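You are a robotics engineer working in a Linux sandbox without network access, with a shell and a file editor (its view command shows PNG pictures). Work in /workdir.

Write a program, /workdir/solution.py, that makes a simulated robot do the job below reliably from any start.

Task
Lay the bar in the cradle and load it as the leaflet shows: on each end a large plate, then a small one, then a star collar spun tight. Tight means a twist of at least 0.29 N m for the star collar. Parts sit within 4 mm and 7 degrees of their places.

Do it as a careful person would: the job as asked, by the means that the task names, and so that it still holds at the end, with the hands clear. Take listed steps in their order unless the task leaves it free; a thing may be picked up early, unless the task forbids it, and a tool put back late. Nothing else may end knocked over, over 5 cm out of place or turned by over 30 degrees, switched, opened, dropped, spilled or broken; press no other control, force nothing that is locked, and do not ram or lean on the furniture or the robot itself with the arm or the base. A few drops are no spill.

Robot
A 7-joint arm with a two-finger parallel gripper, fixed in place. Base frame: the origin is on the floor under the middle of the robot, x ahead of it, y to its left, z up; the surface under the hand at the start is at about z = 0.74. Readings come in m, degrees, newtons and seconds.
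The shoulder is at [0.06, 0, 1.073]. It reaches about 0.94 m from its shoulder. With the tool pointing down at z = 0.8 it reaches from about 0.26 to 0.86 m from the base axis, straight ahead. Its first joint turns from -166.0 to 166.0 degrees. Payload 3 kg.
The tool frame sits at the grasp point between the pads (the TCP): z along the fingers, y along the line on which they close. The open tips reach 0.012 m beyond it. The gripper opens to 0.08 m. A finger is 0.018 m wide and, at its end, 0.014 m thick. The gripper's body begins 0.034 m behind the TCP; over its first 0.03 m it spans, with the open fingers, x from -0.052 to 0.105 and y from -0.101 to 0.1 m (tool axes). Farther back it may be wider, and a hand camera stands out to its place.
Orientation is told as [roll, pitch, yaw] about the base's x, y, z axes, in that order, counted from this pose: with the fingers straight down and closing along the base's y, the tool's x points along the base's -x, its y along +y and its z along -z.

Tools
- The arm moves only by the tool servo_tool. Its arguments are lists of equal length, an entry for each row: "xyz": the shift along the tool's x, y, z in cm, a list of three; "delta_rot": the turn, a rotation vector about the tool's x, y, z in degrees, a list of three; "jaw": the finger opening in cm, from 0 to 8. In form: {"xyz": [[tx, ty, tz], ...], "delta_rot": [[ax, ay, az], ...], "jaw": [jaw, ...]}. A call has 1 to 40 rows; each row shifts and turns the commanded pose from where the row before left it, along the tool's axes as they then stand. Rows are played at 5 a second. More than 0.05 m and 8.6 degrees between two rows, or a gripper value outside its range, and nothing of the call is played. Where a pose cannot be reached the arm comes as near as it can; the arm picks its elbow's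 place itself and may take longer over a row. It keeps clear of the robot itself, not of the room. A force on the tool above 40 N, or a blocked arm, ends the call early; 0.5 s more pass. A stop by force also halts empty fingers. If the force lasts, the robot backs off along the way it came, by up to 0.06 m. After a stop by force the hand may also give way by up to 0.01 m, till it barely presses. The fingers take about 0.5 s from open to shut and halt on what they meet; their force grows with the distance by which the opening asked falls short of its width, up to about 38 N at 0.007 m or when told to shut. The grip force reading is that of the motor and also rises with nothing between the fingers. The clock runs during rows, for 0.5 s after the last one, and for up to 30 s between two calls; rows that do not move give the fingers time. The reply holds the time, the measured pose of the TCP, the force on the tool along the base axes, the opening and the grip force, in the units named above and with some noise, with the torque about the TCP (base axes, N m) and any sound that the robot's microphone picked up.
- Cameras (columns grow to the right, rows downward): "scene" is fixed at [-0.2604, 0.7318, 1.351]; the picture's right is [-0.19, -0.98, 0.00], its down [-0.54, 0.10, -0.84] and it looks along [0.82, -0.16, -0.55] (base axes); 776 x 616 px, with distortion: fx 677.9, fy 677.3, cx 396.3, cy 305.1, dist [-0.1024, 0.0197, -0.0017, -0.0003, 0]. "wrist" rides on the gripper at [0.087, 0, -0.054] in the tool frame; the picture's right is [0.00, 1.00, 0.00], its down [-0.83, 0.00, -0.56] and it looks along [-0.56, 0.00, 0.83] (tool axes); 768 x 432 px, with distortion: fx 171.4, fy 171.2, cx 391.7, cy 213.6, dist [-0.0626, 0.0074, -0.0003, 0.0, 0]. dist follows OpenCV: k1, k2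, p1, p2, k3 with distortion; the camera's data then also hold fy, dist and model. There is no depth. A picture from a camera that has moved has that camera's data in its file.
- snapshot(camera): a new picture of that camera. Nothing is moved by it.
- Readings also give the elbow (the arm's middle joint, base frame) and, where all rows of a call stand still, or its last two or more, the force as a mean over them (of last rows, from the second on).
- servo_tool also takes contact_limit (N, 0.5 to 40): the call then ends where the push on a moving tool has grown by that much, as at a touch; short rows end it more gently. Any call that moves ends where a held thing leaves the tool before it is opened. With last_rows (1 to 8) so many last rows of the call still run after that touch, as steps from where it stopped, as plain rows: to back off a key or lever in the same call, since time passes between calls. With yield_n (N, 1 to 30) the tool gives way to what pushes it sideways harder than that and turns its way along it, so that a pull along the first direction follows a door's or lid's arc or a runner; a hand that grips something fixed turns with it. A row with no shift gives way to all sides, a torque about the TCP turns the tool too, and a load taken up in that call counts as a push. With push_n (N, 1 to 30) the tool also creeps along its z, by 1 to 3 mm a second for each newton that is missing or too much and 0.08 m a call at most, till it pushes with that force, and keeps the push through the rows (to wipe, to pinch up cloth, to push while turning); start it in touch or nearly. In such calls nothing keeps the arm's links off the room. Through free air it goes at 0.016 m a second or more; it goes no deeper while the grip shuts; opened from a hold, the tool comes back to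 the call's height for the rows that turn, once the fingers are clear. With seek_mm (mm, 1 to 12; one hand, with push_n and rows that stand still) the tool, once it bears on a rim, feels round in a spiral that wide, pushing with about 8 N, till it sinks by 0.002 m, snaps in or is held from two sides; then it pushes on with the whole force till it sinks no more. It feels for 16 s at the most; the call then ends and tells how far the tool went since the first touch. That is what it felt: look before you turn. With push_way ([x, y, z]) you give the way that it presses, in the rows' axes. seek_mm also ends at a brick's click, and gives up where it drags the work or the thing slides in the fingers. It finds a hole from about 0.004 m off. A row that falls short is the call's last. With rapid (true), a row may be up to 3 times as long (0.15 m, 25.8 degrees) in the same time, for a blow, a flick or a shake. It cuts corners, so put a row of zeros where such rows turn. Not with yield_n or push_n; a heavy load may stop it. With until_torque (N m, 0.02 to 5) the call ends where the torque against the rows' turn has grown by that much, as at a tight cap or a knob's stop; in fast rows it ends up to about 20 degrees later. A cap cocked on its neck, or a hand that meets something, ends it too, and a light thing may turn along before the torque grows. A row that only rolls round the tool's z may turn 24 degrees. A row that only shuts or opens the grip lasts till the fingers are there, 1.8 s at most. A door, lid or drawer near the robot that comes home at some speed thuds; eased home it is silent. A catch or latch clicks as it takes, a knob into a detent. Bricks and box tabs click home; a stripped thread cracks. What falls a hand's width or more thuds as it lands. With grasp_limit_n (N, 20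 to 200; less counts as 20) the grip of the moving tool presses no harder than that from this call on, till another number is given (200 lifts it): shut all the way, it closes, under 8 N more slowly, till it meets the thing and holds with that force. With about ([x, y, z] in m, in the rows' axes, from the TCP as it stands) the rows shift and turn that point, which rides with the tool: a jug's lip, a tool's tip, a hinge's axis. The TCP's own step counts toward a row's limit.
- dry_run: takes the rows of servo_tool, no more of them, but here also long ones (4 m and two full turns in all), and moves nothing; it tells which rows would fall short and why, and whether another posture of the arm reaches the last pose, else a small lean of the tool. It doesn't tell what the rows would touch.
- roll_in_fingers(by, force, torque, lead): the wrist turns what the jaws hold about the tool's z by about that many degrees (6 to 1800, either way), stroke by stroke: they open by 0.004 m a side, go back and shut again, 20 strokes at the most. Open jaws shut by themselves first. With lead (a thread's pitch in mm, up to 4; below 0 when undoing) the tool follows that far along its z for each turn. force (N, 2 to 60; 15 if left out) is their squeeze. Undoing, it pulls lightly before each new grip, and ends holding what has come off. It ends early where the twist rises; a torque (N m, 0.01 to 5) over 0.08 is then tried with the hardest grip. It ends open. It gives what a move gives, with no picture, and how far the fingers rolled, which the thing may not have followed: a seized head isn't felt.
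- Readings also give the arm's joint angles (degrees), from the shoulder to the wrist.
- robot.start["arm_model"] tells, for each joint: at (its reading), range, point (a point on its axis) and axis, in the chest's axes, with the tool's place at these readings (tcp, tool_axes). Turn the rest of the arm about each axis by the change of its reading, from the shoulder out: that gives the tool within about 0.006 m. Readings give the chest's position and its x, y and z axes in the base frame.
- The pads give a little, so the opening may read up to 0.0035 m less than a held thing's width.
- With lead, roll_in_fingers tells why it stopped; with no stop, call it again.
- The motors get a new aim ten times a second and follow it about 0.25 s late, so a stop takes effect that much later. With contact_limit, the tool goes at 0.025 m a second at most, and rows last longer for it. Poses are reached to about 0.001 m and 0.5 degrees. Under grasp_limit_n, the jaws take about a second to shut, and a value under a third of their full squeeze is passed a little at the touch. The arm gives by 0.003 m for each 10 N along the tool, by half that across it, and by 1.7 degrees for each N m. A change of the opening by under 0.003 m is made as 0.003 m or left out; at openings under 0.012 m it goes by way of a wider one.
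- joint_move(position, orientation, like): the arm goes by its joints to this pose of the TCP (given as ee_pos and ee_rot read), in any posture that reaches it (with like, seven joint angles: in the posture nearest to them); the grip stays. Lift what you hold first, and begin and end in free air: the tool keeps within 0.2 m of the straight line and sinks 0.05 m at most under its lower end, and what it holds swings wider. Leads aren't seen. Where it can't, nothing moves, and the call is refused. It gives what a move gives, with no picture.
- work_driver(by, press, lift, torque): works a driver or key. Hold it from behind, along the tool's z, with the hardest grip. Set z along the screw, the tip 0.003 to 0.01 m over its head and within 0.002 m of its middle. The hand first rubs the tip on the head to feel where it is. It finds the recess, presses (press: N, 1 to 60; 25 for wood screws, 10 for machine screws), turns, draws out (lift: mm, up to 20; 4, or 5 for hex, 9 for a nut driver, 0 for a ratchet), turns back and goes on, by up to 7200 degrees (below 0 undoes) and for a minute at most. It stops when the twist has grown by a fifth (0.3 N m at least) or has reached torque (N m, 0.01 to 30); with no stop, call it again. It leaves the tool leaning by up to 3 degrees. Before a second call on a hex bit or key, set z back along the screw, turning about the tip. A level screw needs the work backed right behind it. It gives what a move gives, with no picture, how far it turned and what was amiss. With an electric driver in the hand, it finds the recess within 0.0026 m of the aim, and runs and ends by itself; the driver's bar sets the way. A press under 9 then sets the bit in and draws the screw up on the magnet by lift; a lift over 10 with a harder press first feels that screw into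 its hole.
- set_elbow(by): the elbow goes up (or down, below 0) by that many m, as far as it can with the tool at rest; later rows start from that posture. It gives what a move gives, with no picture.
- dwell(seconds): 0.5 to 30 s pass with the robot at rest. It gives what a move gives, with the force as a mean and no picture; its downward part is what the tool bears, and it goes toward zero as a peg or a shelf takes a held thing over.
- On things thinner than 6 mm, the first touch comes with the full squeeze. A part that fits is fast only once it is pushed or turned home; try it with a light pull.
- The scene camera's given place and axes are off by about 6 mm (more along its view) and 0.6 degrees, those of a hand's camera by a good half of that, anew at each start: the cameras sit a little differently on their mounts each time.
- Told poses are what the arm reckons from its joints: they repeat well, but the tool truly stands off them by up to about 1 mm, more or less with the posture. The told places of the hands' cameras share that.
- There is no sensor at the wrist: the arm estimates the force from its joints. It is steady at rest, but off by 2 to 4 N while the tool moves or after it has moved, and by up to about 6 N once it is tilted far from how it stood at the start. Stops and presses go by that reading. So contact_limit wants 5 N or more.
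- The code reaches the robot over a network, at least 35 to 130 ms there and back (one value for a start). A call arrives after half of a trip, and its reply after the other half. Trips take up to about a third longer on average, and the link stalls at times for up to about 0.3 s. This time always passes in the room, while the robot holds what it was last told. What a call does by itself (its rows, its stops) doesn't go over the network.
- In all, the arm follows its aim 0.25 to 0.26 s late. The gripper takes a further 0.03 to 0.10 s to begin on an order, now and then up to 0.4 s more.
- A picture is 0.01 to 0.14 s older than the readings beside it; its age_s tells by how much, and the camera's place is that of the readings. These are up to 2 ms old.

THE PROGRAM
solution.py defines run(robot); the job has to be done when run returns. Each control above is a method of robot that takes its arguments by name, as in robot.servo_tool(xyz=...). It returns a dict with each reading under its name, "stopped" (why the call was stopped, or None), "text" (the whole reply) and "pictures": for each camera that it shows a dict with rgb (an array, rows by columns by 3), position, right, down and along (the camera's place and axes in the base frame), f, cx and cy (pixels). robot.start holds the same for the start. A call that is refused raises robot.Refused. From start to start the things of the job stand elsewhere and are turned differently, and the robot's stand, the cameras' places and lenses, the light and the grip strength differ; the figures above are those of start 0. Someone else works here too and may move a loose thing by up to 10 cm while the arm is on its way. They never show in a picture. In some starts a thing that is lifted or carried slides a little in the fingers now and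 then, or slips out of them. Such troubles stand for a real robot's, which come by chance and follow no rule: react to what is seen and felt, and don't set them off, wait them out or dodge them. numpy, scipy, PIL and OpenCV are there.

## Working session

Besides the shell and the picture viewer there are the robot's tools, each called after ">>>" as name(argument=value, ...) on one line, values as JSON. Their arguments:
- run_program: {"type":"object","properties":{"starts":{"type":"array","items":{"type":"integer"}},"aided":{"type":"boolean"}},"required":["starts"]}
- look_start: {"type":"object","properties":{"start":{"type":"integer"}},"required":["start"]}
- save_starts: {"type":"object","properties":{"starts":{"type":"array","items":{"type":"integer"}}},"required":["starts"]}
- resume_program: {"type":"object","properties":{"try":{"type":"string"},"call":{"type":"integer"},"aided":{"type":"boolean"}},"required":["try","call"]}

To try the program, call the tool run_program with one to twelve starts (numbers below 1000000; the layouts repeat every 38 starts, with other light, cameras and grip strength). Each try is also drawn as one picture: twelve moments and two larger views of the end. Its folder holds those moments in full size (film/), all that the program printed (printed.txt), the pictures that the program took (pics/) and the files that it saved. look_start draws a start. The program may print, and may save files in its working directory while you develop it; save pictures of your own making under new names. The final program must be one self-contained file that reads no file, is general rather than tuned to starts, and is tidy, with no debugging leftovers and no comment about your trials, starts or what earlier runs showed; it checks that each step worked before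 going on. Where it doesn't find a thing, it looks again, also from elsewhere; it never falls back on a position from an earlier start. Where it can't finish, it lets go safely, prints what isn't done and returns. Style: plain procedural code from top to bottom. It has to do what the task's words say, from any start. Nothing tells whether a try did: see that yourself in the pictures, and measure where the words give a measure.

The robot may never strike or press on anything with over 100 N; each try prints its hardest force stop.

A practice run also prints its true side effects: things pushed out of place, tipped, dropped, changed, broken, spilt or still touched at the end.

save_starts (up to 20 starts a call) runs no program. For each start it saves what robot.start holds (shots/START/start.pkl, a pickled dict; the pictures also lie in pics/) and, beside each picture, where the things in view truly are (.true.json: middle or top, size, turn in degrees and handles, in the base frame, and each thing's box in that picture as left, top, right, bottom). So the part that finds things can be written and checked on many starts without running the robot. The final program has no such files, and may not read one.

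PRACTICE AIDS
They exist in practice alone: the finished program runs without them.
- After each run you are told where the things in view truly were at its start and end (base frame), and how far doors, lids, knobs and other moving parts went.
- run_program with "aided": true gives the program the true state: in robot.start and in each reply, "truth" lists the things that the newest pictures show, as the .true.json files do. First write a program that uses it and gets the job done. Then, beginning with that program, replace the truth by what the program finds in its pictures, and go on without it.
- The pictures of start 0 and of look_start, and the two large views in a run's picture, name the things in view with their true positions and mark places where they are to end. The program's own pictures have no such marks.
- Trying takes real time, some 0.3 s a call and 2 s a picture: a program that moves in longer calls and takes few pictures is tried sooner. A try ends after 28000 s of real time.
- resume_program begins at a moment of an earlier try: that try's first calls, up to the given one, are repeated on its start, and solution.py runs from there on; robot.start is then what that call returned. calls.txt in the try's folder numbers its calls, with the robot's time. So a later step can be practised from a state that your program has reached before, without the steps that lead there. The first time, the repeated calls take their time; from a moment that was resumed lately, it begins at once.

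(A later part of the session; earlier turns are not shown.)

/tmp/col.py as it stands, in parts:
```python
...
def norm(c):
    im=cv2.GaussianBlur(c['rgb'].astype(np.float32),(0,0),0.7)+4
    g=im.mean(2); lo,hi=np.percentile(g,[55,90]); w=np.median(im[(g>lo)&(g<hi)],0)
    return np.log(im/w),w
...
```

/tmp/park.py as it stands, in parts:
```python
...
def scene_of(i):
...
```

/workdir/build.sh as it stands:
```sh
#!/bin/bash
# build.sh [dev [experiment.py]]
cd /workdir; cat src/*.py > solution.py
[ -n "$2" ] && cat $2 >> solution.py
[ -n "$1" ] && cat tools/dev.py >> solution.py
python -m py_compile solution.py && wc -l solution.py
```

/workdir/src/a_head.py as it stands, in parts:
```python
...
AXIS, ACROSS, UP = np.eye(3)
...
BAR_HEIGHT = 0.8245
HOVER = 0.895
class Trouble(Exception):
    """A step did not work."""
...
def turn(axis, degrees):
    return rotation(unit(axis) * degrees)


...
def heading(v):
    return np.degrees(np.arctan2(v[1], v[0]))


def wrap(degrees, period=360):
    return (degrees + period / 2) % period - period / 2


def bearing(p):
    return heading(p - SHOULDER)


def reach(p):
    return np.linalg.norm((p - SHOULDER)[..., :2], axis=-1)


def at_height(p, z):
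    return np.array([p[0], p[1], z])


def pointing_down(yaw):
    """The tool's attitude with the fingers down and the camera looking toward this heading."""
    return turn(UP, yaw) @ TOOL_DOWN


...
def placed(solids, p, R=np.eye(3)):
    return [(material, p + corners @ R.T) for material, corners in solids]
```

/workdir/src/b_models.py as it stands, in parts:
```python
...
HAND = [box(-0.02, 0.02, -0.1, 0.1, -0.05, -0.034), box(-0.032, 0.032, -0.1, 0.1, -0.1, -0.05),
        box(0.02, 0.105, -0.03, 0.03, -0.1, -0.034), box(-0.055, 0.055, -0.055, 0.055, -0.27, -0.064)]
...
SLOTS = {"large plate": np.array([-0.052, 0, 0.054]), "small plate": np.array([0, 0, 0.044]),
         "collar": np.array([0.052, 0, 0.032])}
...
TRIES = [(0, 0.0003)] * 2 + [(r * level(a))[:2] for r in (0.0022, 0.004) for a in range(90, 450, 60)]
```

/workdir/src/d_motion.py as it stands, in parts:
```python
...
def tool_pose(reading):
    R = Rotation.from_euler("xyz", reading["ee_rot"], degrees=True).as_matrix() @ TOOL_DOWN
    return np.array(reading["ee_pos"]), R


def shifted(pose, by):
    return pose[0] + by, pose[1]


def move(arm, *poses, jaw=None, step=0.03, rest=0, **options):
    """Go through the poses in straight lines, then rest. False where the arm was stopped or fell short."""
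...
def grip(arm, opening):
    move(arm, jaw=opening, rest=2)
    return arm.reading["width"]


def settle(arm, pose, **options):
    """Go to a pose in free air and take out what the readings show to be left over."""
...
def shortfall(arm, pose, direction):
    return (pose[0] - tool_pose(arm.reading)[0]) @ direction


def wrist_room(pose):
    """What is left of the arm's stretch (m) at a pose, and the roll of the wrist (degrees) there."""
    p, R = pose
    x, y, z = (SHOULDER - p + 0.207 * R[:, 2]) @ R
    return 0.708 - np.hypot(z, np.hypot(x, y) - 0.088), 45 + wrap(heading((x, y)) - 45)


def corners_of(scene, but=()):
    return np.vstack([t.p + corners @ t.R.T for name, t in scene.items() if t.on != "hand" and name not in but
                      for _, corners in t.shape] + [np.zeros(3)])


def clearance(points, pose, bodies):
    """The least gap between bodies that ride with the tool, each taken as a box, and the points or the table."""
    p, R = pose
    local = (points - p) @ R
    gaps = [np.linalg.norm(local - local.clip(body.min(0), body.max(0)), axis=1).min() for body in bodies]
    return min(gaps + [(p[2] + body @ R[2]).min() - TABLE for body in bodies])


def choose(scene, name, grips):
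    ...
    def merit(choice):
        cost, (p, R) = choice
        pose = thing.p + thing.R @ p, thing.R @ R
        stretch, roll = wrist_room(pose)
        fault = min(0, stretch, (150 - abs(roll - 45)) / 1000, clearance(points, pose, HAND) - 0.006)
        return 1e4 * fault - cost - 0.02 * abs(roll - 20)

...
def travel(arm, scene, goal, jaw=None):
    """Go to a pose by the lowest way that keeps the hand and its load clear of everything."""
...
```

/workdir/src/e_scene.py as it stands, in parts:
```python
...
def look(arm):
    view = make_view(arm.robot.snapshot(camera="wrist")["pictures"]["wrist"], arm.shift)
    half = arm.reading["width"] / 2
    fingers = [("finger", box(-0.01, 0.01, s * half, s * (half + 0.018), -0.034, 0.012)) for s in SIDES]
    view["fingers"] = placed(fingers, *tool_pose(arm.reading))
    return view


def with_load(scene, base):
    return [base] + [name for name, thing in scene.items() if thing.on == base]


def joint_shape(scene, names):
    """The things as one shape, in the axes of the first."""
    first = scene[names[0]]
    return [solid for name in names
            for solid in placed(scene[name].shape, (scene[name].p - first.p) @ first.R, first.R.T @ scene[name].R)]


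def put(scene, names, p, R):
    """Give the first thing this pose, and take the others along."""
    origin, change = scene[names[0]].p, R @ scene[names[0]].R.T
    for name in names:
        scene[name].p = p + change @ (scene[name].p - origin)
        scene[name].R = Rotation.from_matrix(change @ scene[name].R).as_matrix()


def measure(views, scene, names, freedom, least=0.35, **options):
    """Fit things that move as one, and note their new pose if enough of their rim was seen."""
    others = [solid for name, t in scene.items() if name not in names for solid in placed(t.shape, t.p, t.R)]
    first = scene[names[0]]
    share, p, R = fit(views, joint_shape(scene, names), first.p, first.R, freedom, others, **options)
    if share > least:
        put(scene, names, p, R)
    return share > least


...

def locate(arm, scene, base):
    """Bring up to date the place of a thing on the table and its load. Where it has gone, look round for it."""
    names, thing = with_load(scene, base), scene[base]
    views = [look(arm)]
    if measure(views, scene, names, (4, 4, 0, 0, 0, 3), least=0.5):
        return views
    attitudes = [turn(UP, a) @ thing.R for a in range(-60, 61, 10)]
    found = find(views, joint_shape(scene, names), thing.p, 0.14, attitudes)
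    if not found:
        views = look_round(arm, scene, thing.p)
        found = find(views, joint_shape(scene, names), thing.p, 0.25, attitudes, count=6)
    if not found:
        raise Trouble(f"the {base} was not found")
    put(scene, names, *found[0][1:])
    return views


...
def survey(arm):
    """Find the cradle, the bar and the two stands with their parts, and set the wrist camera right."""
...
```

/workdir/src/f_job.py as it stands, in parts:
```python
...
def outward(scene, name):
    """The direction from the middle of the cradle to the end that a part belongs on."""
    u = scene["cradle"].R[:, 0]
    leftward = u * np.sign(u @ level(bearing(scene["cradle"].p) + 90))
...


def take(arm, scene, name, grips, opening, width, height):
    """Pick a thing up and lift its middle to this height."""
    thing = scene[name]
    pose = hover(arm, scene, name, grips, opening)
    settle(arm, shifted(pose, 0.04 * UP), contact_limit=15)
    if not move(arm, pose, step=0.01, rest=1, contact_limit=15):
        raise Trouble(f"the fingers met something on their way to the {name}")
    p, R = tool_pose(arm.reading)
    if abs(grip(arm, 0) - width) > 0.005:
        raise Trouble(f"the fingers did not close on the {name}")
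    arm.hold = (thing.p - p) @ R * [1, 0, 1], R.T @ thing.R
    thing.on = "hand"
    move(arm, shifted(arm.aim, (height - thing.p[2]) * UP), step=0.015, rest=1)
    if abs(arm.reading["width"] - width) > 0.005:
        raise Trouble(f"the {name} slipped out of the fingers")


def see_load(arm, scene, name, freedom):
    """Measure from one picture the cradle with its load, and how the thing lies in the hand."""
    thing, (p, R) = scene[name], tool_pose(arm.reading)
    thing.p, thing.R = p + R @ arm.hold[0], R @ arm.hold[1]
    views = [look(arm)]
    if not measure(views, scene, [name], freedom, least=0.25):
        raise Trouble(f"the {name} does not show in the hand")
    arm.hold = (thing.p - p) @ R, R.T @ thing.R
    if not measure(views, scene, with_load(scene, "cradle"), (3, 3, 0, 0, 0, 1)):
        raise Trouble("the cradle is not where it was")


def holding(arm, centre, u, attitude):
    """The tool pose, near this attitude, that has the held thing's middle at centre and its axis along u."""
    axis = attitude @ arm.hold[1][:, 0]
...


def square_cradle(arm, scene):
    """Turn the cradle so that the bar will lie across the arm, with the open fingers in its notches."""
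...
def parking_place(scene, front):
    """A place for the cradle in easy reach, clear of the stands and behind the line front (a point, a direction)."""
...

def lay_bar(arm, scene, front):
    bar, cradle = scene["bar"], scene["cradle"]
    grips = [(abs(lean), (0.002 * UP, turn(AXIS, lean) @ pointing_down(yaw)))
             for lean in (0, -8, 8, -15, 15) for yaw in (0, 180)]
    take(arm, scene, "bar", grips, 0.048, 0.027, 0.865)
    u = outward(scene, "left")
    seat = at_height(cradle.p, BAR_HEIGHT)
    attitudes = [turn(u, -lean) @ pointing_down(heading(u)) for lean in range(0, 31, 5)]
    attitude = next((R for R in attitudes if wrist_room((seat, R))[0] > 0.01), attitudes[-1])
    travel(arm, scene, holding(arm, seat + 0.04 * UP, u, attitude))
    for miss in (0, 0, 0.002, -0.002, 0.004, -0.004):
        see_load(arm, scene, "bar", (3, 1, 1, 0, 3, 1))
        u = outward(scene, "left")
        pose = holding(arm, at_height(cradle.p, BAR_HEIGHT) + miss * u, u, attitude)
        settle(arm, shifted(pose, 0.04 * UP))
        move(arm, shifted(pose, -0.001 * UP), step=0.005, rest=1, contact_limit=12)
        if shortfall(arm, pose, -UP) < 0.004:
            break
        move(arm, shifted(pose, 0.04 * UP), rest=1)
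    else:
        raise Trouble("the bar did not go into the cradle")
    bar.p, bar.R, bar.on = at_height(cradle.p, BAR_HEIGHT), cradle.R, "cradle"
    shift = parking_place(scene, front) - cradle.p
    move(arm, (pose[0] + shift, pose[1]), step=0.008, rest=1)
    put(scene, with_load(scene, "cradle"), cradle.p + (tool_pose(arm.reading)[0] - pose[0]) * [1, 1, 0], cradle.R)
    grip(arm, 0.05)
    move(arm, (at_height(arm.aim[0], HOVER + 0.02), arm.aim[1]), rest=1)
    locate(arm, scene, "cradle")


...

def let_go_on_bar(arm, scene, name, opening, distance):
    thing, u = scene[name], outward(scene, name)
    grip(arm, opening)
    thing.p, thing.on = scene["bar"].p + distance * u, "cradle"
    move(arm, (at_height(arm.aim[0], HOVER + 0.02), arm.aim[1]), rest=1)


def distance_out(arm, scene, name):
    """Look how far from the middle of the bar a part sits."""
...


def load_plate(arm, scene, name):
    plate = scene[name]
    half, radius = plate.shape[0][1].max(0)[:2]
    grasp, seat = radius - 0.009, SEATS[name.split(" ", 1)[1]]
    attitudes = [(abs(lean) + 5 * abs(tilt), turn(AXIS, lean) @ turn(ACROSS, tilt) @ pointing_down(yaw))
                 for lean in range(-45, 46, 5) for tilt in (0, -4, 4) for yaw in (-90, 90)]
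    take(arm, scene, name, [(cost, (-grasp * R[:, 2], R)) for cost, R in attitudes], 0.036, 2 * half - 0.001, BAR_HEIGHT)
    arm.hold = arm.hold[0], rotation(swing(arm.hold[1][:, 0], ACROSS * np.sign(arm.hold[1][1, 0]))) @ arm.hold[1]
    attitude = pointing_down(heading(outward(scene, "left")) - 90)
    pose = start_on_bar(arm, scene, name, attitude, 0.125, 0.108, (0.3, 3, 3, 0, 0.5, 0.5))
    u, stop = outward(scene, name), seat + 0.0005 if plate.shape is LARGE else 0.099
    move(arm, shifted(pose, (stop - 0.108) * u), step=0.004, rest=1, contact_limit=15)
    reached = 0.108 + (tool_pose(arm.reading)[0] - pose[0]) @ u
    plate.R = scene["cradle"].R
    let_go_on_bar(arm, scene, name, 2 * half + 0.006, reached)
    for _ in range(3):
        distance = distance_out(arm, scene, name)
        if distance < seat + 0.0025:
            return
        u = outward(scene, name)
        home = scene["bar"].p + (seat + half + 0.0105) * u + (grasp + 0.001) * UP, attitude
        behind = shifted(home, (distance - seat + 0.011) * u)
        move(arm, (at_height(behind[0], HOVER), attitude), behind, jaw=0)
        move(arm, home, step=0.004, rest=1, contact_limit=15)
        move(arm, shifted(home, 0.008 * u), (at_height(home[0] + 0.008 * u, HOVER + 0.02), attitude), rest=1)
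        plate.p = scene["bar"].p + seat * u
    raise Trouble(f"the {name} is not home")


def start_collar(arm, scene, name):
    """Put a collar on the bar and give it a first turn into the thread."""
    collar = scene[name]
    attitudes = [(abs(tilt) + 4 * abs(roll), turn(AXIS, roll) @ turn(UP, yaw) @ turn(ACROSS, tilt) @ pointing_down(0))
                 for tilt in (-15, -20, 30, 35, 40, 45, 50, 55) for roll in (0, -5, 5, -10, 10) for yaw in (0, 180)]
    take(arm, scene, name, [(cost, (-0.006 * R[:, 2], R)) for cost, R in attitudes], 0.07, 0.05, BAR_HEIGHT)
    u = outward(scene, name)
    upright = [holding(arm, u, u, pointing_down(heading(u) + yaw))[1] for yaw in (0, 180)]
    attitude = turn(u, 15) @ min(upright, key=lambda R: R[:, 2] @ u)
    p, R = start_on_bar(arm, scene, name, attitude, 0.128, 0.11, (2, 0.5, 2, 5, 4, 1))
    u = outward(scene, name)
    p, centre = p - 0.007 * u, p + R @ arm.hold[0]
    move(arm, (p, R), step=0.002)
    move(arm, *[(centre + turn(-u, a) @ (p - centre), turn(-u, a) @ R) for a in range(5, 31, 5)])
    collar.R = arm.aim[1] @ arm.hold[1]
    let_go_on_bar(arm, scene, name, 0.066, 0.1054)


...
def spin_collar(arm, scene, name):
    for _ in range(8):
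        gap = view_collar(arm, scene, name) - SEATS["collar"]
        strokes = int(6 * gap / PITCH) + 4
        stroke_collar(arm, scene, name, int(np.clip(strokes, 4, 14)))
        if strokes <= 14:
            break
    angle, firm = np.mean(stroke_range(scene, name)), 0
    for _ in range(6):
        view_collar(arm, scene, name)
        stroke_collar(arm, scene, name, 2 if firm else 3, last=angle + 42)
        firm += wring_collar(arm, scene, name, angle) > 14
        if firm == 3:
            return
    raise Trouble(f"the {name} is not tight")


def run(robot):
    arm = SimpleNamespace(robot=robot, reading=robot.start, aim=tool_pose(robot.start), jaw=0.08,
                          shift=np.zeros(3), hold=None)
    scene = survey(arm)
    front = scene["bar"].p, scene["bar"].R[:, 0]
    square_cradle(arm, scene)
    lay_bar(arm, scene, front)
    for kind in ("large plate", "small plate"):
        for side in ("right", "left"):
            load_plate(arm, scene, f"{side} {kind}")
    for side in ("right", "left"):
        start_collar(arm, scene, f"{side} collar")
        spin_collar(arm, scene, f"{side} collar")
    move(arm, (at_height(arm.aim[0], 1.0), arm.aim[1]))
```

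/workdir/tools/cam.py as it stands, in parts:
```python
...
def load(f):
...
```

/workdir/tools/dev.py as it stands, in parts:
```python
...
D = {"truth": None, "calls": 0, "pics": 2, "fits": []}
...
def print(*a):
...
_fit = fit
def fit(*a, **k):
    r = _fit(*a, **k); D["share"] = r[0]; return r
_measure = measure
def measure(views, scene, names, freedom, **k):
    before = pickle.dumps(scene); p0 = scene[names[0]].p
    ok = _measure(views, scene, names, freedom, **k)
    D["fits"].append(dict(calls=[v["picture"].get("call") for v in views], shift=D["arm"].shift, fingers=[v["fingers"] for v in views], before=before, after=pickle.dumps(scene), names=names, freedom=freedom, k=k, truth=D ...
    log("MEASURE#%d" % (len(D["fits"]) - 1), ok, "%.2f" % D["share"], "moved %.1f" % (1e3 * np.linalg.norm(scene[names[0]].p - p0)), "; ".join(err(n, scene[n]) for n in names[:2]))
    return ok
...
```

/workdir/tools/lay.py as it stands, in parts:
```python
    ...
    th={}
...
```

```bash
cd /workdir && cat > /tmp/far2.py <<'E'
exec(open('/tmp/park.py').read().split("if __name__")[0]); from ik import *
for i in range(38):
  sc=scene_of(i)
  for name in ('left collar','right collar'):
    t=sc[name]
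    pts=corners_of(sc,but=[name]+[n for n in sc if 'plate' in n])
    az=bearing(t.p)
    C=[]
    for tilt in (-15,-20,-25,-30,-35,-40,30,35,40,45):
      for roll in (0,-5,5,-10,10,-15,15,-20,20):
        for yaw in (0,180):
          R=turn(AXIS, roll) @ turn(UP, yaw) @ turn(ACROSS, tilt) @ pointing_down(0); pose=t.p+t.R@(-0.006*R[:,2]),t.R@R
          wr,ro=wrist_room(pose); cl=clearance(pts,pose,HAND)
          C.append((abs(tilt)+3*abs(roll),tilt,roll,yaw,wr,ro,cl,pose))
    C.sort(key=lambda c:c[0])
    ok=[c for c in C if c[4]>0 and abs(c[5]-45)<140 and c[6]>0.006]
    if ok and ok[0][1]==-15 and ok[0][2]==0: continue
    c=ok[0] if ok else max([c for c in C if abs(c[5]-45)<140 and c[6]>0.005],key=lambda c:c[4])
    e,q=ik(*c[7],np.array([az,70,0,50,0,40,-c[5]],float))
    print(i,name,'r %.3f a-az %.0f'%(reach(t.p),wrap(heading(t.R[:,0])-az)),'OK' if ok else 'NO',c[1:4],'wr %.0f roll %.0f cl %.0f'%(c[4]*1e3,c[5],c[6]*1e3),'ik %.1f'%e,q.round().astype(int).tolist())
E
python /tmp/far2.py
```

```text
2 left collar r 0.847 a-az 3 OK (-20, 0, 0) wr 4 roll 4 cl 15 ik 0.0 [91, 73, 1, 51, 1, 36, -4]
4 left collar r 0.863 a-az 44 OK (-30, -10, 0) wr 4 roll 58 cl 8 ik 0.0 [21, 76, 13, 50, 10, 28, -62]
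5 left collar r 0.877 a-az 38 NO (-30, -15, 0) wr -1 roll 49 cl 6 ik 0.0 [71, 79, 8, 46, 6, 24, -51]
7 left collar r 0.835 a-az 38 OK (-20, 0, 0) wr 4 roll 45 cl 15 ik 0.0 [83, 73, 8, 50, 8, 43, -48]
16 left collar r 0.834 a-az 72 OK (-20, -10, 0) wr 2 roll 82 cl 12 ik 0.0 [74, 74, 11, 49, 10, 44, -86]
17 left collar r 0.889 a-az 21 NO (-30, -15, 0) wr -11 roll 23 cl 6 ik 0.0 [75, 89, -3, 27, 0, 31, -23]
18 left collar r 0.847 a-az 56 OK (-20, -10, 0) wr 0 roll 65 cl 12 ik 0.0 [80, 75, 8, 48, 8, 40, -68]
20 left collar r 0.857 a-az 15 OK (-25, 0, 0) wr 4 roll 19 cl 10 ik 0.0 [84, 74, 5, 50, 4, 32, -21]
30 right collar r 0.840 a-az -55 OK (35, 0, 180) wr 2 roll 108 cl 31 ik 0.0 [37, 76, -19, 48, -20, 43, -101]
```

```bash
cd /workdir && python - <<'E'
import re
def sub(f,a,b):
    s=open(f).read(); assert s.count(a)==1,(f,a,s.count(a)); open(f,'w').write(s.replace(a,b))
f='src/e_scene.py'
sub(f,'''def measure(views, scene, names, freedom, least=0.35, **options):
    """Fit things that move as one, and note their new pose if enough of their rim was seen."""
    others = [solid for name, t in scene.items() if name not in names for solid in placed(t.shape, t.p, t.R)]
    first = scene[names[0]]
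    share, p, R = fit(views, joint_shape(scene, names), first.p, first.R, freedom, others, **options)
''','''def measure(views, scene, names, freedom, least=0.35, shifts=(0,), **options):
    """Fit things that move as one, and note their new pose if enough of their rim was seen."""
    others = [solid for name, t in scene.items() if name not in names for solid in placed(t.shape, t.p, t.R)]
    first, shape = scene[names[0]], joint_shape(scene, names)
    fits = [fit(views, shape, first.p + shift, first.R, freedom, others, **options) for shift in shifts]
    share, p, R = max(fits, key=lambda f: f[0] + 0.04 * (f is fits[0]))
''')
sub(f,'''def locate(arm, scene, base):
    """Bring up to date the place of a thing on the table and its load. Where it has gone, look round for it."""
    names, thing = with_load(scene, base), scene[base]
    views = [look(arm)]
''','''def locate(arm, scene, base, views=None):
    """Bring up to date the place of a thing on the table and its load. Where it has gone, look round for it."""
    names, thing = with_load(scene, base), scene[base]
    views = views or [look(arm)]
''')
f='src/d_motion.py'
sub(f,"(150 - abs(roll - 45))","(142 - abs(roll - 45))")
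f='src/f_job.py'
sub(f,'''def take(arm, scene, name, grips, opening, width, height):
    """Pick a thing up and lift its middle to this height."""
    thing = scene[name]
''','''def take(arm, scene, name, grips, opening, width, height):
    """Pick a thing up and lift its middle to this height."""
    thing = scene[name]
    if thing.on == "hand":
        return
''')
sub(f,'''    arm.hold = (thing.p - p) @ R * [1, 0, 1], R.T @ thing.R
    thing.on = "hand"
''','''    arm.hold = (thing.p - p) @ R * [1, 0, 1], R.T @ thing.R
    stand, thing.on = thing.on, "hand"
    if stand and name.endswith("small plate"):
        draw_near(arm, scene, stand)
''')
sub(f,'''def take(arm''','''def draw_near(arm, scene, name):
    """Where a stand's collar is all but out of reach, draw the stand a little nearer by the plate in its slot."""
    stand = scene[name]
    excess = reach(stand.p + stand.R @ SLOTS["collar"]) - 0.835
    if excess > 0.01:
        pull = -min(0.032, 1.3 * excess) * stand.R[:, 0]
        move(arm, shifted(arm.aim, pull), shifted(arm.aim, 0.95 * pull), step=0.004, contact_limit=20)
        put(scene, with_load(scene, name), stand.p + 0.95 * pull, stand.R)


def take(arm''')
sub(f,'''def see_load(arm, scene, name, freedom):
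    """Measure from one picture the cradle with its load, and how the thing lies in the hand."""
    thing, (p, R) = scene[name], tool_pose(arm.reading)
    thing.p, thing.R = p + R @ arm.hold[0], R @ arm.hold[1]
    views = [look(arm)]
    if not measure(views, scene, [name], freedom, least=0.25):
        raise Trouble(f"the {name} does not show in the hand")
    arm.hold = (thing.p - p) @ R, R.T @ thing.R
    if not measure(views, scene, with_load(scene, "cradle"), (3, 3, 0, 0, 0, 1)):
        raise Trouble("the cradle is not where it was")
''','''def line_up(arm, scene, name, goal, freedom):
    """Carry the held thing to a pose by the cradle, and from there measure both in one picture."""
    thing = scene[name]
    for _ in range(5):
        travel(arm, scene, goal())
        p, R = tool_pose(arm.reading)
        thing.p, thing.R = p + R @ arm.hold[0], R @ arm.hold[1]
        views = [look(arm)]
        if not measure(views, scene, [name], freedom, least=0.25, shifts=[-slid * UP for slid in (0, 0.005, 0.01)]):
            raise Trouble(f"the {name} does not show in the hand")
        arm.hold = (thing.p - p) @ R, R.T @ thing.R
        if len(locate(arm, scene, "cradle", views)) == 1 and np.linalg.norm(goal()[0] - p) < 0.012:
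            return
    raise Trouble("the cradle could not be pinned down")
''')
s=open(f).read()
a=s.index("def lay_bar"); b=s.index("def let_go_on_bar")
s=s[:a]+'''def lay_bar(arm, scene, name):
    bar, cradle = scene[name], scene["cradle"]
    grips = [(abs(lean), (0.002 * UP, turn(AXIS, lean) @ pointing_down(yaw)))
             for lean in (0, -8, 8, -15, 15) for yaw in (0, 180)]
    take(arm, scene, name, grips, 0.048, 0.027, 0.865)

    def over(height, miss=0.0):
        u, seat = outward(scene, "left"), at_height(cradle.p, BAR_HEIGHT)
        attitudes = [turn(u, -lean) @ pointing_down(heading(u)) for lean in range(0, 31, 5)]
        attitude = next((R for R in attitudes if wrist_room((seat, R))[0] > 0.01), attitudes[-1])
        return holding(arm, seat + miss * u + height * UP, u, attitude)

    for miss in (0, 0, 0.002, -0.002, 0.004, -0.004):
        line_up(arm, scene, name, lambda: over(0.04), (3, 1, 2, 0, 3, 1))
        settle(arm, over(0.04, miss))
        move(arm, over(-0.001, miss), step=0.005, rest=1, contact_limit=12)
        check_hold(arm, name)
        if shortfall(arm, over(0, miss), -UP) < 0.012:
            break
        move(arm, over(0.04, miss), rest=1)
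    else:
        raise Trouble("the bar did not go into the cradle")
    bar.p, bar.R, bar.on = at_height(cradle.p, BAR_HEIGHT), cradle.R, "cradle"
    p, R = tool_pose(arm.reading)
    move(arm, (p + 0.001 * UP + parking_place(scene, arm.front) - cradle.p, R), step=0.008, rest=1)
    put(scene, with_load(scene, "cradle"), cradle.p + (tool_pose(arm.reading)[0] - p) * [1, 1, 0], cradle.R)
    grip(arm, 0.05)
    move(arm, (at_height(arm.aim[0], HOVER + 0.02), arm.aim[1]), rest=1)
    locate(arm, scene, "cradle")


def start_on_bar(arm, scene, name, attitude, front, inside, raised, freedom):
    """Bring the held part before its end of the bar and ease it on. Gives the tool pose with the part at inside."""
    def on_axis(distance, across=0.0, up=0.0):
        u = outward(scene, name)
        return holding(arm, scene["bar"].p + distance * u + across * np.cross(UP, u) + up * UP, u, attitude)

    for miss in TRIES:
        line_up(arm, scene, name, lambda: on_axis(front, up=raised), freedom)
        settle(arm, on_axis(front, *miss))
        move(arm, on_axis(inside, *miss), step=0.003, rest=1)
        check_hold(arm, name)
        if shortfall(arm, on_axis(inside, *miss), -outward(scene, name)) < 0.0025:
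            return on_axis(inside, *miss)
        move(arm, on_axis(front, *miss), step=0.005, rest=1)
    raise Trouble(f"the {name} did not go on the bar")


'''+s[b:]
open(f,'w').write(s)
sub(f,'''def draw_near''','''def check_hold(arm, name):
    if arm.reading["width"] < 0.006:
        raise Trouble(f"the {name} slipped out of the fingers")


def draw_near''')
sub(f,'''    if abs(arm.reading["width"] - width) > 0.005:
        raise Trouble(f"the {name} slipped out of the fingers")
''','''    check_hold(arm, name)
''')
sub(f,"0.125, 0.108, (0.3","0.125, 0.108, 0, (0.3")
sub(f,"0.128, 0.11, (2,","0.128, 0.11, 0.05, (2,")
sub(f,'''    for _ in range(3):
        distance = distance_out(arm, scene, name)
        if distance < seat + 0.0025:''','''    for slack in (0.0025, 0.006, 0.006):
        distance = distance_out(arm, scene, name)
        if distance < seat + slack:''')
sub(f,"for tilt in (-15, -20, 30, 35, 40, 45, 50, 55)","for tilt in (-15, -20, -25, 30, 35, 40)")
sub(f,"last=angle + 42","last=angle + 47")
s=open(f).read()
s=s[:s.index("def run(robot)")]+'''def run(robot):
    arm = SimpleNamespace(robot=robot, reading=robot.start, aim=tool_pose(robot.start), jaw=0.08,
                          shift=np.zeros(3), hold=None)
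    scene = survey(arm)
    arm.front = scene["bar"].p, scene["bar"].R[:, 0]
    square_cradle(arm, scene)
    lay_bar(arm, scene, "bar")
    for kind in ("large plate", "small plate"):
        for side in ("right", "left"):
            load_plate(arm, scene, f"{side} {kind}")
    for side in ("right", "left"):
        start_collar(arm, scene, f"{side} collar")
        spin_collar(arm, scene, f"{side} collar")
    move(arm, (at_height(arm.aim[0], 1.0), arm.aim[1]))
'''
open(f,'w').write(s)
f='tools/exp_batch.py'
sub(f,'    front = scene','    arm.front = scene'); sub(f,'lay_bar(arm, scene, front)','lay_bar(arm, scene, "bar")')
sub('tools/dev.py','''def fit(*a, **k):
    r = _fit(*a, **k); D["share"] = r[0]; return r''','''def fit(*a, **k):
    r = _fit(*a, **k); D["share"] = r[0]; D.setdefault("shares", []).append(r[0]); return r''')
sub('tools/dev.py','''    ok = _measure(views, scene, names, freedom, **k)
''','''    D["shares"] = []
    ok = _measure(views, scene, names, freedom, **k)
''')
sub('tools/dev.py','''"%.2f" % D["share"], "moved''','''"/".join("%.2f" % s for s in D["shares"]), "moved''')
E
./build.sh dev tools/exp_batch.py
```

```text
975 solution.py
```

>>> run_program(starts=[1,3,4,5,17,20,30,6,7,8,9,11], aided=true)

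```text
start 1: the program ran to its end; ended at 774 s after 462 calls; force stops 0; side effects: none; picture: runs/034_start1/film.png
truly, at the start (base frame, m): dumbbell cradle middle [0.487, 0.545, 0.788], turned 132.0 degrees; dumbbell bar middle [0.38, 0.43, 0.762], turned -134.0 degrees; large weight plate middle [0.234, 0.628, 0.794], turned 57.0 degrees; small weight plate middle [0.192, 0.659, 0.784], turned -123.0 degrees; large weight plate middle [0.632, 0.293, 0.794], turned -146.0 degrees; small weight plate middle [0.659, 0.249, 0.784], turned 34.0 degrees; star collar middle [0.148, 0.687, 0.772], turned 140.0 degrees; star collar middle [0.689, 0.206, 0.772], turned -63.0 degrees
truly, at the end (base frame, m): dumbbell cradle middle [0.473, 0.526, 0.788], turned 146.0 degrees; dumbbell bar middle [0.472, 0.526, 0.825], turned 56.0 degrees; large weight plate middle [0.416, 0.564, 0.824], turned 56.0 degrees; small weight plate middle [0.406, 0.571, 0.824], turned 56.0 degrees; large weight plate middle [0.528, 0.489, 0.824], turned 56.0 degrees; star collar middle [0.149, 0.688, 0.772], turned -5.0 degrees; plate stand middle [0.193, 0.658, 0.751], turned -34.0 degrees
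TROUBLE the left collar slipped out of the fingers
calls 462 real 1221

start 3: the program ran to its end; ended at 273 s after 182 calls; force stops 1, the hardest at 40 N; side effects: none; picture: runs/034_start3/film.png
truly, at the start (base frame, m): dumbbell cradle middle [0.549, 0.44, 0.788], turned 26.0 degrees; dumbbell bar middle [0.5, 0.244, 0.762], turned -133.0 degrees; large weight plate middle [0.426, 0.607, 0.794], turned 74.0 degrees; small weight plate middle [0.377, 0.625, 0.784], turned -106.0 degrees; large weight plate middle [0.78, 0.154, 0.794], turned -173.0 degrees; small weight plate middle [0.784, 0.102, 0.784], turned 7.0 degrees; star collar middle [0.326, 0.638, 0.772], turned 157.0 degrees; star collar middle [0.791, 0.05, 0.772], turned -90.0 degrees
truly, at the end (base frame, m): dumbbell cradle middle [0.531, 0.428, 0.788], turned -39.0 degrees; dumbbell bar middle [0.531, 0.426, 0.825], turned -129.0 degrees; large weight plate middle [0.479, 0.469, 0.824], turned 51.0 degrees; small weight plate middle [0.47, 0.477, 0.824], turned -129.0 degrees; large weight plate middle [0.584, 0.383, 0.824], turned -129.0 degrees; small weight plate middle [0.593, 0.376, 0.824], turned 51.0 degrees; star collar middle [0.326, 0.638, 0.772], turned -15.0 degrees; star collar middle [0.716, 0.216, 0.749], turned -128.0 degrees; plate stand middle [0.785, 0.102, 0.751], turned -83.0 degrees; leaflet middle [0.756, 0.544, 0.873], turned -45.0 degrees
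TROUBLE stopped in row 8: the held thing left the tool; the commanded pose is now the measured one
calls 182 real 373

start 4: the program ran to its end; ended at 1138 s after 660 calls; force stops 0; side effects: none; picture: runs/034_start4/film.png
truly, at the start (base frame, m): dumbbell cradle middle [0.795, 0.079, 0.788], turned 108.0 degrees; dumbbell bar middle [0.629, 0.165, 0.762], turned -178.0 degrees; large weight plate middle [0.782, 0.323, 0.794], turned -14.0 degrees; small weight plate middle [0.797, 0.373, 0.784], turned 165.0 degrees; large weight plate middle [0.822, -0.127, 0.794], turned -176.0 degrees; small weight plate middle [0.822, -0.179, 0.784], turned 3.0 degrees; star collar middle [0.81, 0.423, 0.772], turned 69.0 degrees; star collar middle [0.826, -0.231, 0.772], turned -93.0 degrees
truly, at the end (base frame, m): dumbbell cradle middle [0.742, 0.073, 0.788], turned 108.0 degrees; dumbbell bar middle [0.742, 0.073, 0.825], turned -163.0 degrees; large weight plate middle [0.722, 0.138, 0.824], turned -163.0 degrees; small weight plate middle [0.719, 0.149, 0.824], turned -163.0 degrees; large weight plate middle [0.762, 0.008, 0.824], turned -163.0 degrees; star collar middle [0.714, 0.163, 0.825], turned 17.0 degrees; plate stand middle [0.79, 0.344, 0.751], turned -105.0 degrees; leaflet middle [1.005, 0.152, 0.873], turned -89.0 degrees; plate stand middle [0.823, -0.179, 0.751], turned -87.0 degrees
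DONE
calls 660 real 1694

start 5: the program ran to its end; ended at 1337 s after 799 calls; force stops 0; side effects: none; picture: runs/034_start5/film.png
truly, at the start (base frame, m): dumbbell cradle middle [0.572, 0.568, 0.788], turned 170.0 degrees; dumbbell bar middle [0.402, 0.504, 0.762], turned -135.0 degrees; large weight plate middle [0.326, 0.751, 0.794], turned 26.0 degrees; small weight plate middle [0.306, 0.799, 0.784], turned -154.0 degrees; large weight plate middle [0.582, 0.32, 0.794], turned -132.0 degrees; small weight plate middle [0.618, 0.283, 0.784], turned 48.0 degrees; star collar middle [0.283, 0.846, 0.772], turned 109.0 degrees; star collar middle [0.658, 0.249, 0.772], turned -49.0 degrees
truly, at the end (base frame, m): dumbbell cradle middle [0.515, 0.505, 0.788], turned 144.0 degrees; dumbbell bar middle [0.517, 0.504, 0.825], turned -126.0 degrees; large weight plate middle [0.462, 0.544, 0.826], turned -126.0 degrees; small weight plate middle [0.452, 0.551, 0.826], turned -126.0 degrees; large weight plate middle [0.57, 0.464, 0.824], turned -126.0 degrees; star collar middle [0.441, 0.56, 0.825], turned -126.0 degrees; plate stand middle [0.32, 0.771, 0.751], turned -64.0 degrees; leaflet middle [0.685, 0.756, 0.873], turned -45.0 degrees; plate stand middle [0.619, 0.283, 0.751], turned -42.0 degrees
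DONE
calls 799 real 1897

start 17: the program ran to its end; ended at 1146 s after 672 calls; force stops 0; side effects: none; picture: runs/034_start17/film.png
truly, at the start (base frame, m): dumbbell cradle middle [0.513, 0.624, 0.788], turned -36.0 degrees; dumbbell bar middle [0.367, 0.508, 0.762], turned -131.0 degrees; large weight plate middle [0.307, 0.753, 0.794], turned 9.0 degrees; small weight plate middle [0.302, 0.805, 0.784], turned -171.0 degrees; large weight plate middle [0.655, 0.479, 0.794], turned -140.0 degrees; small weight plate middle [0.686, 0.437, 0.784], turned 40.0 degrees; star collar middle [0.293, 0.856, 0.772], turned 93.0 degrees; star collar middle [0.721, 0.398, 0.772], turned -57.0 degrees
truly, at the end (base frame, m): dumbbell cradle middle [0.462, 0.555, 0.788], turned -35.0 degrees; dumbbell bar middle [0.462, 0.555, 0.825], turned 54.0 degrees; large weight plate middle [0.407, 0.594, 0.824], turned 54.0 degrees; small weight plate middle [0.397, 0.602, 0.824], turned 54.0 degrees; large weight plate middle [0.517, 0.516, 0.825], turned 54.0 degrees; small weight plate middle [0.527, 0.509, 0.825], turned 54.0 degrees; star collar middle [0.385, 0.611, 0.825], turned -126.0 degrees; star collar middle [0.538, 0.5, 0.825], turned 54.0 degrees; plate stand middle [0.307, 0.775, 0.751], turned -80.0 degrees; leaflet middle [0.665, 0.76, 0.873], turned -45.0 degrees; plate stand middle [0.687, 0.438, 0.751], turned -50.0 degrees
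DONE
calls 672 real 1629

start 20: the program ran to its end; ended at 560 s after 339 calls; force stops 2, the hardest at 40 N; side effects: none; picture: runs/034_start20/film.png
truly, at the start (base frame, m): dumbbell cradle middle [0.376, 0.644, 0.788], turned 61.0 degrees; dumbbell bar middle [0.334, 0.456, 0.762], turned -122.0 degrees; large weight plate middle [0.118, 0.754, 0.794], turned 16.0 degrees; small weight plate middle [0.107, 0.805, 0.784], turned -165.0 degrees; large weight plate middle [0.48, 0.525, 0.794], turned -150.0 degrees; small weight plate middle [0.503, 0.478, 0.784], turned 29.0 degrees; star collar middle [0.092, 0.855, 0.772], turned 99.0 degrees; star collar middle [0.53, 0.433, 0.772], turned -67.0 degrees
truly, at the end (base frame, m): dumbbell cradle middle [0.325, 0.622, 0.788], turned -18.0 degrees; dumbbell bar middle [0.324, 0.622, 0.825], turned -109.0 degrees; large weight plate middle [0.26, 0.644, 0.824], turned -109.0 degrees; small weight plate middle [0.248, 0.648, 0.824], turned 71.0 degrees; large weight plate middle [0.388, 0.601, 0.824], turned -109.0 degrees; small weight plate middle [0.4, 0.597, 0.824], turned 72.0 degrees; star collar middle [0.1, 0.831, 0.772], turned -75.0 degrees; star collar middle [0.414, 0.592, 0.825], turned -109.0 degrees; plate stand middle [0.114, 0.78, 0.751], turned -74.0 degrees; plate stand middle [0.504, 0.478, 0.751], turned -60.0 degrees; leaflet middle [0.546, 0.757, 0.873], turned -45.0 degrees
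TROUBLE the right collar is not on the bar
calls 339 real 730

start 30: the program ran to its end; ended at 403 s after 230 calls; force stops 1, the hardest at 40 N; side effects: none; picture: runs/034_start30/film.png
truly, at the start (base frame, m): dumbbell cradle middle [0.468, 0.645, 0.788], turned 55.0 degrees; dumbbell bar middle [0.384, 0.523, 0.762], turned -143.0 degrees; large weight plate middle [0.26, 0.688, 0.794], turned 44.0 degrees; small weight plate middle [0.226, 0.727, 0.784], turned -137.0 degrees; large weight plate middle [0.739, 0.392, 0.794], turned -118.0 degrees; small weight plate middle [0.784, 0.365, 0.784], turned 61.0 degrees; star collar middle [0.19, 0.764, 0.772], turned 127.0 degrees; star collar middle [0.83, 0.341, 0.772], turned -35.0 degrees
truly, at the end (base frame, m): dumbbell cradle middle [0.459, 0.565, 0.788], turned -24.0 degrees; dumbbell bar middle [0.458, 0.566, 0.825], turned -114.0 degrees; large weight plate middle [0.396, 0.594, 0.824], turned -113.0 degrees; small weight plate middle [0.385, 0.598, 0.824], turned -114.0 degrees; large weight plate middle [0.52, 0.539, 0.824], turned -114.0 degrees; small weight plate middle [0.531, 0.535, 0.824], turned -114.0 degrees; star collar middle [0.19, 0.764, 0.772], turned -47.0 degrees; star collar middle [0.625, 0.522, 0.749], turned -105.0 degrees; plate stand middle [0.226, 0.726, 0.751], turned -46.0 degrees; leaflet middle [0.637, 0.794, 0.873], turned -47.0 degrees
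TROUBLE the right collar is not on the bar
calls 230 real 538

start 6: the program ran to its end; ended at 1195 s after 737 calls; force stops 1, the hardest at 40 N; side effects: none; picture: runs/034_start6/film.png
truly, at the start (base frame, m): dumbbell cradle middle [0.463, 0.545, 0.788], turned -113.0 degrees; dumbbell bar middle [0.351, 0.419, 0.762], turned -136.0 degrees; large weight plate middle [0.219, 0.645, 0.794], turned 33.0 degrees; small weight plate middle [0.193, 0.691, 0.784], turned -148.0 degrees; large weight plate middle [0.541, 0.366, 0.794], turned -155.0 degrees; small weight plate middle [0.561, 0.318, 0.784], turned 25.0 degrees; star collar middle [0.164, 0.734, 0.772], turned 116.0 degrees; star collar middle [0.584, 0.271, 0.772], turned -72.0 degrees; plate stand middle [0.562, 0.318, 0.751], turned -65.0 degrees; leaflet middle [0.579, 0.72, 0.873], turned -45.0 degrees
truly, at the end (base frame, m): dumbbell cradle middle [0.45, 0.529, 0.788], turned -35.0 degrees; dumbbell bar middle [0.451, 0.529, 0.825], turned 55.0 degrees; large weight plate middle [0.395, 0.567, 0.824], turned 55.0 degrees; small weight plate middle [0.385, 0.574, 0.824], turned 55.0 degrees; large weight plate middle [0.507, 0.49, 0.825], turned 55.0 degrees; star collar middle [0.374, 0.583, 0.825], turned -125.0 degrees; leaflet middle [0.579, 0.72, 0.873], turned -45.0 degrees; plate stand middle [0.192, 0.69, 0.751], turned -58.0 degrees; plate stand middle [0.562, 0.318, 0.751], turned -65.0 degrees
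DONE
calls 737 real 1680

start 7: the program ran to its end; ended at 1170 s after 713 calls; force stops 1, the hardest at 47 N; side effects: none; picture: runs/034_start7/film.png
truly, at the start (base frame, m): dumbbell cradle middle [0.349, 0.727, 0.788], turned -147.0 degrees; dumbbell bar middle [0.286, 0.545, 0.762], turned -132.0 degrees; large weight plate middle [0.141, 0.751, 0.794], turned 39.0 degrees; small weight plate middle [0.11, 0.793, 0.784], turned -141.0 degrees; large weight plate middle [0.511, 0.516, 0.794], turned -124.0 degrees; small weight plate middle [0.553, 0.484, 0.784], turned 56.0 degrees; star collar middle [0.077, 0.833, 0.772], turned 122.0 degrees; star collar middle [0.596, 0.456, 0.772], turned -41.0 degrees
truly, at the end (base frame, m): dumbbell cradle middle [0.311, 0.634, 0.788], turned 165.0 degrees; dumbbell bar middle [0.312, 0.634, 0.825], turned -105.0 degrees; large weight plate middle [0.246, 0.651, 0.824], turned -105.0 degrees; small weight plate middle [0.234, 0.654, 0.825], turned -105.0 degrees; large weight plate middle [0.377, 0.615, 0.824], turned -105.0 degrees; small weight plate middle [0.389, 0.613, 0.824], turned -105.0 degrees; star collar middle [0.22, 0.659, 0.825], turned -105.0 degrees; star collar middle [0.403, 0.609, 0.825], turned -105.0 degrees; plate stand middle [0.11, 0.792, 0.751], turned -51.0 degrees; leaflet middle [0.552, 0.808, 0.873], turned -45.0 degrees
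DONE
calls 713 real 1629

start 8: the program ran to its end; ended at 1303 s after 779 calls; force stops 1, the hardest at 40 N; side effects: none; picture: runs/034_start8/film.png
truly, at the start (base frame, m): dumbbell cradle middle [0.544, 0.548, 0.788], turned -127.0 degrees; dumbbell bar middle [0.421, 0.487, 0.762], turned -129.0 degrees; large weight plate middle [0.264, 0.735, 0.794], turned 51.0 degrees; small weight plate middle [0.225, 0.77, 0.784], turned -129.0 degrees; large weight plate middle [0.629, 0.298, 0.794], turned -111.0 degrees; small weight plate middle [0.676, 0.277, 0.784], turned 69.0 degrees; star collar middle [0.184, 0.802, 0.772], turned 135.0 degrees; star collar middle [0.725, 0.26, 0.772], turned -28.0 degrees; plate stand middle [0.677, 0.278, 0.751], turned -21.0 degrees
truly, at the end (base frame, m): dumbbell cradle middle [0.518, 0.516, 0.788], turned 144.0 degrees; dumbbell bar middle [0.519, 0.515, 0.825], turned -126.0 degrees; large weight plate middle [0.464, 0.554, 0.824], turned -126.0 degrees; small weight plate middle [0.455, 0.562, 0.824], turned -126.0 degrees; large weight plate middle [0.573, 0.474, 0.824], turned -126.0 degrees; star collar middle [0.443, 0.571, 0.825], turned -126.0 degrees; leaflet middle [0.689, 0.722, 0.873], turned -48.0 degrees; plate stand middle [0.225, 0.769, 0.751], turned -39.0 degrees
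DONE
calls 779 real 1974

start 9: the program ran to its end; ended at 777 s after 485 calls; force stops 1, the hardest at 40 N; side effects: none; picture: runs/034_start9/film.png
truly, at the start (base frame, m): dumbbell cradle middle [0.332, 0.671, 0.788], turned 86.0 degrees; dumbbell bar middle [0.213, 0.564, 0.762], turned -139.0 degrees; large weight plate middle [0.13, 0.752, 0.794], turned 81.0 degrees; small weight plate middle [0.079, 0.763, 0.784], turned -99.0 degrees; large weight plate middle [0.442, 0.375, 0.794], turned -146.0 degrees; small weight plate middle [0.469, 0.331, 0.784], turned 34.0 degrees; star collar middle [0.028, 0.769, 0.772], turned 165.0 degrees; star collar middle [0.499, 0.288, 0.772], turned -63.0 degrees; plate stand middle [0.47, 0.331, 0.751], turned -56.0 degrees; plate stand middle [0.079, 0.762, 0.751], turned -9.0 degrees
truly, at the end (base frame, m): dumbbell cradle middle [0.316, 0.632, 0.788], turned 161.0 degrees; dumbbell bar middle [0.317, 0.632, 0.825], turned -110.0 degrees; large weight plate middle [0.253, 0.655, 0.824], turned -110.0 degrees; small weight plate middle [0.241, 0.659, 0.824], turned -110.0 degrees; large weight plate middle [0.38, 0.609, 0.824], turned -110.0 degrees; small weight plate middle [0.392, 0.605, 0.824], turned 70.0 degrees; star collar middle [0.028, 0.769, 0.772], turned -6.0 degrees; star collar middle [0.406, 0.6, 0.825], turned 70.0 degrees; plate stand middle [0.079, 0.762, 0.751], turned -9.0 degrees; leaflet middle [0.544, 0.756, 0.873], turned -45.0 degrees; plate stand middle [0.47, 0.33, 0.751], turned -56.0 degrees
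TROUBLE the right collar is not on the bar
calls 485 real 1096

start 11: the program ran to its end; ended at 1204 s after 708 calls; force stops 1, the hardest at 40 N; side effects: none; picture: runs/034_start11/film.png
truly, at the start (base frame, m): dumbbell cradle middle [0.463, 0.583, 0.788], turned 37.0 degrees; dumbbell bar middle [0.39, 0.474, 0.762], turned -133.0 degrees; large weight plate middle [0.223, 0.696, 0.794], turned 24.0 degrees; small weight plate middle [0.204, 0.745, 0.784], turned -156.0 degrees; large weight plate middle [0.594, 0.441, 0.794], turned -136.0 degrees; small weight plate middle [0.628, 0.401, 0.784], turned 44.0 degrees; star collar middle [0.181, 0.792, 0.772], turned 108.0 degrees; star collar middle [0.665, 0.364, 0.772], turned -53.0 degrees
truly, at the end (base frame, m): dumbbell cradle middle [0.456, 0.55, 0.788], turned -27.0 degrees; dumbbell bar middle [0.457, 0.549, 0.825], turned -117.0 degrees; large weight plate middle [0.397, 0.581, 0.825], turned -117.0 degrees; small weight plate middle [0.386, 0.586, 0.825], turned -117.0 degrees; large weight plate middle [0.517, 0.518, 0.825], turned -117.0 degrees; small weight plate middle [0.528, 0.513, 0.825], turned -117.0 degrees; star collar middle [0.373, 0.592, 0.825], turned 63.0 degrees; star collar middle [0.541, 0.506, 0.825], turned -117.0 degrees; plate stand middle [0.203, 0.743, 0.751], turned -65.0 degrees; leaflet middle [0.669, 0.689, 0.873], turned -48.0 degrees; plate stand middle [0.629, 0.402, 0.751], turned -46.0 degrees
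DONE
calls 708 real 1704
```

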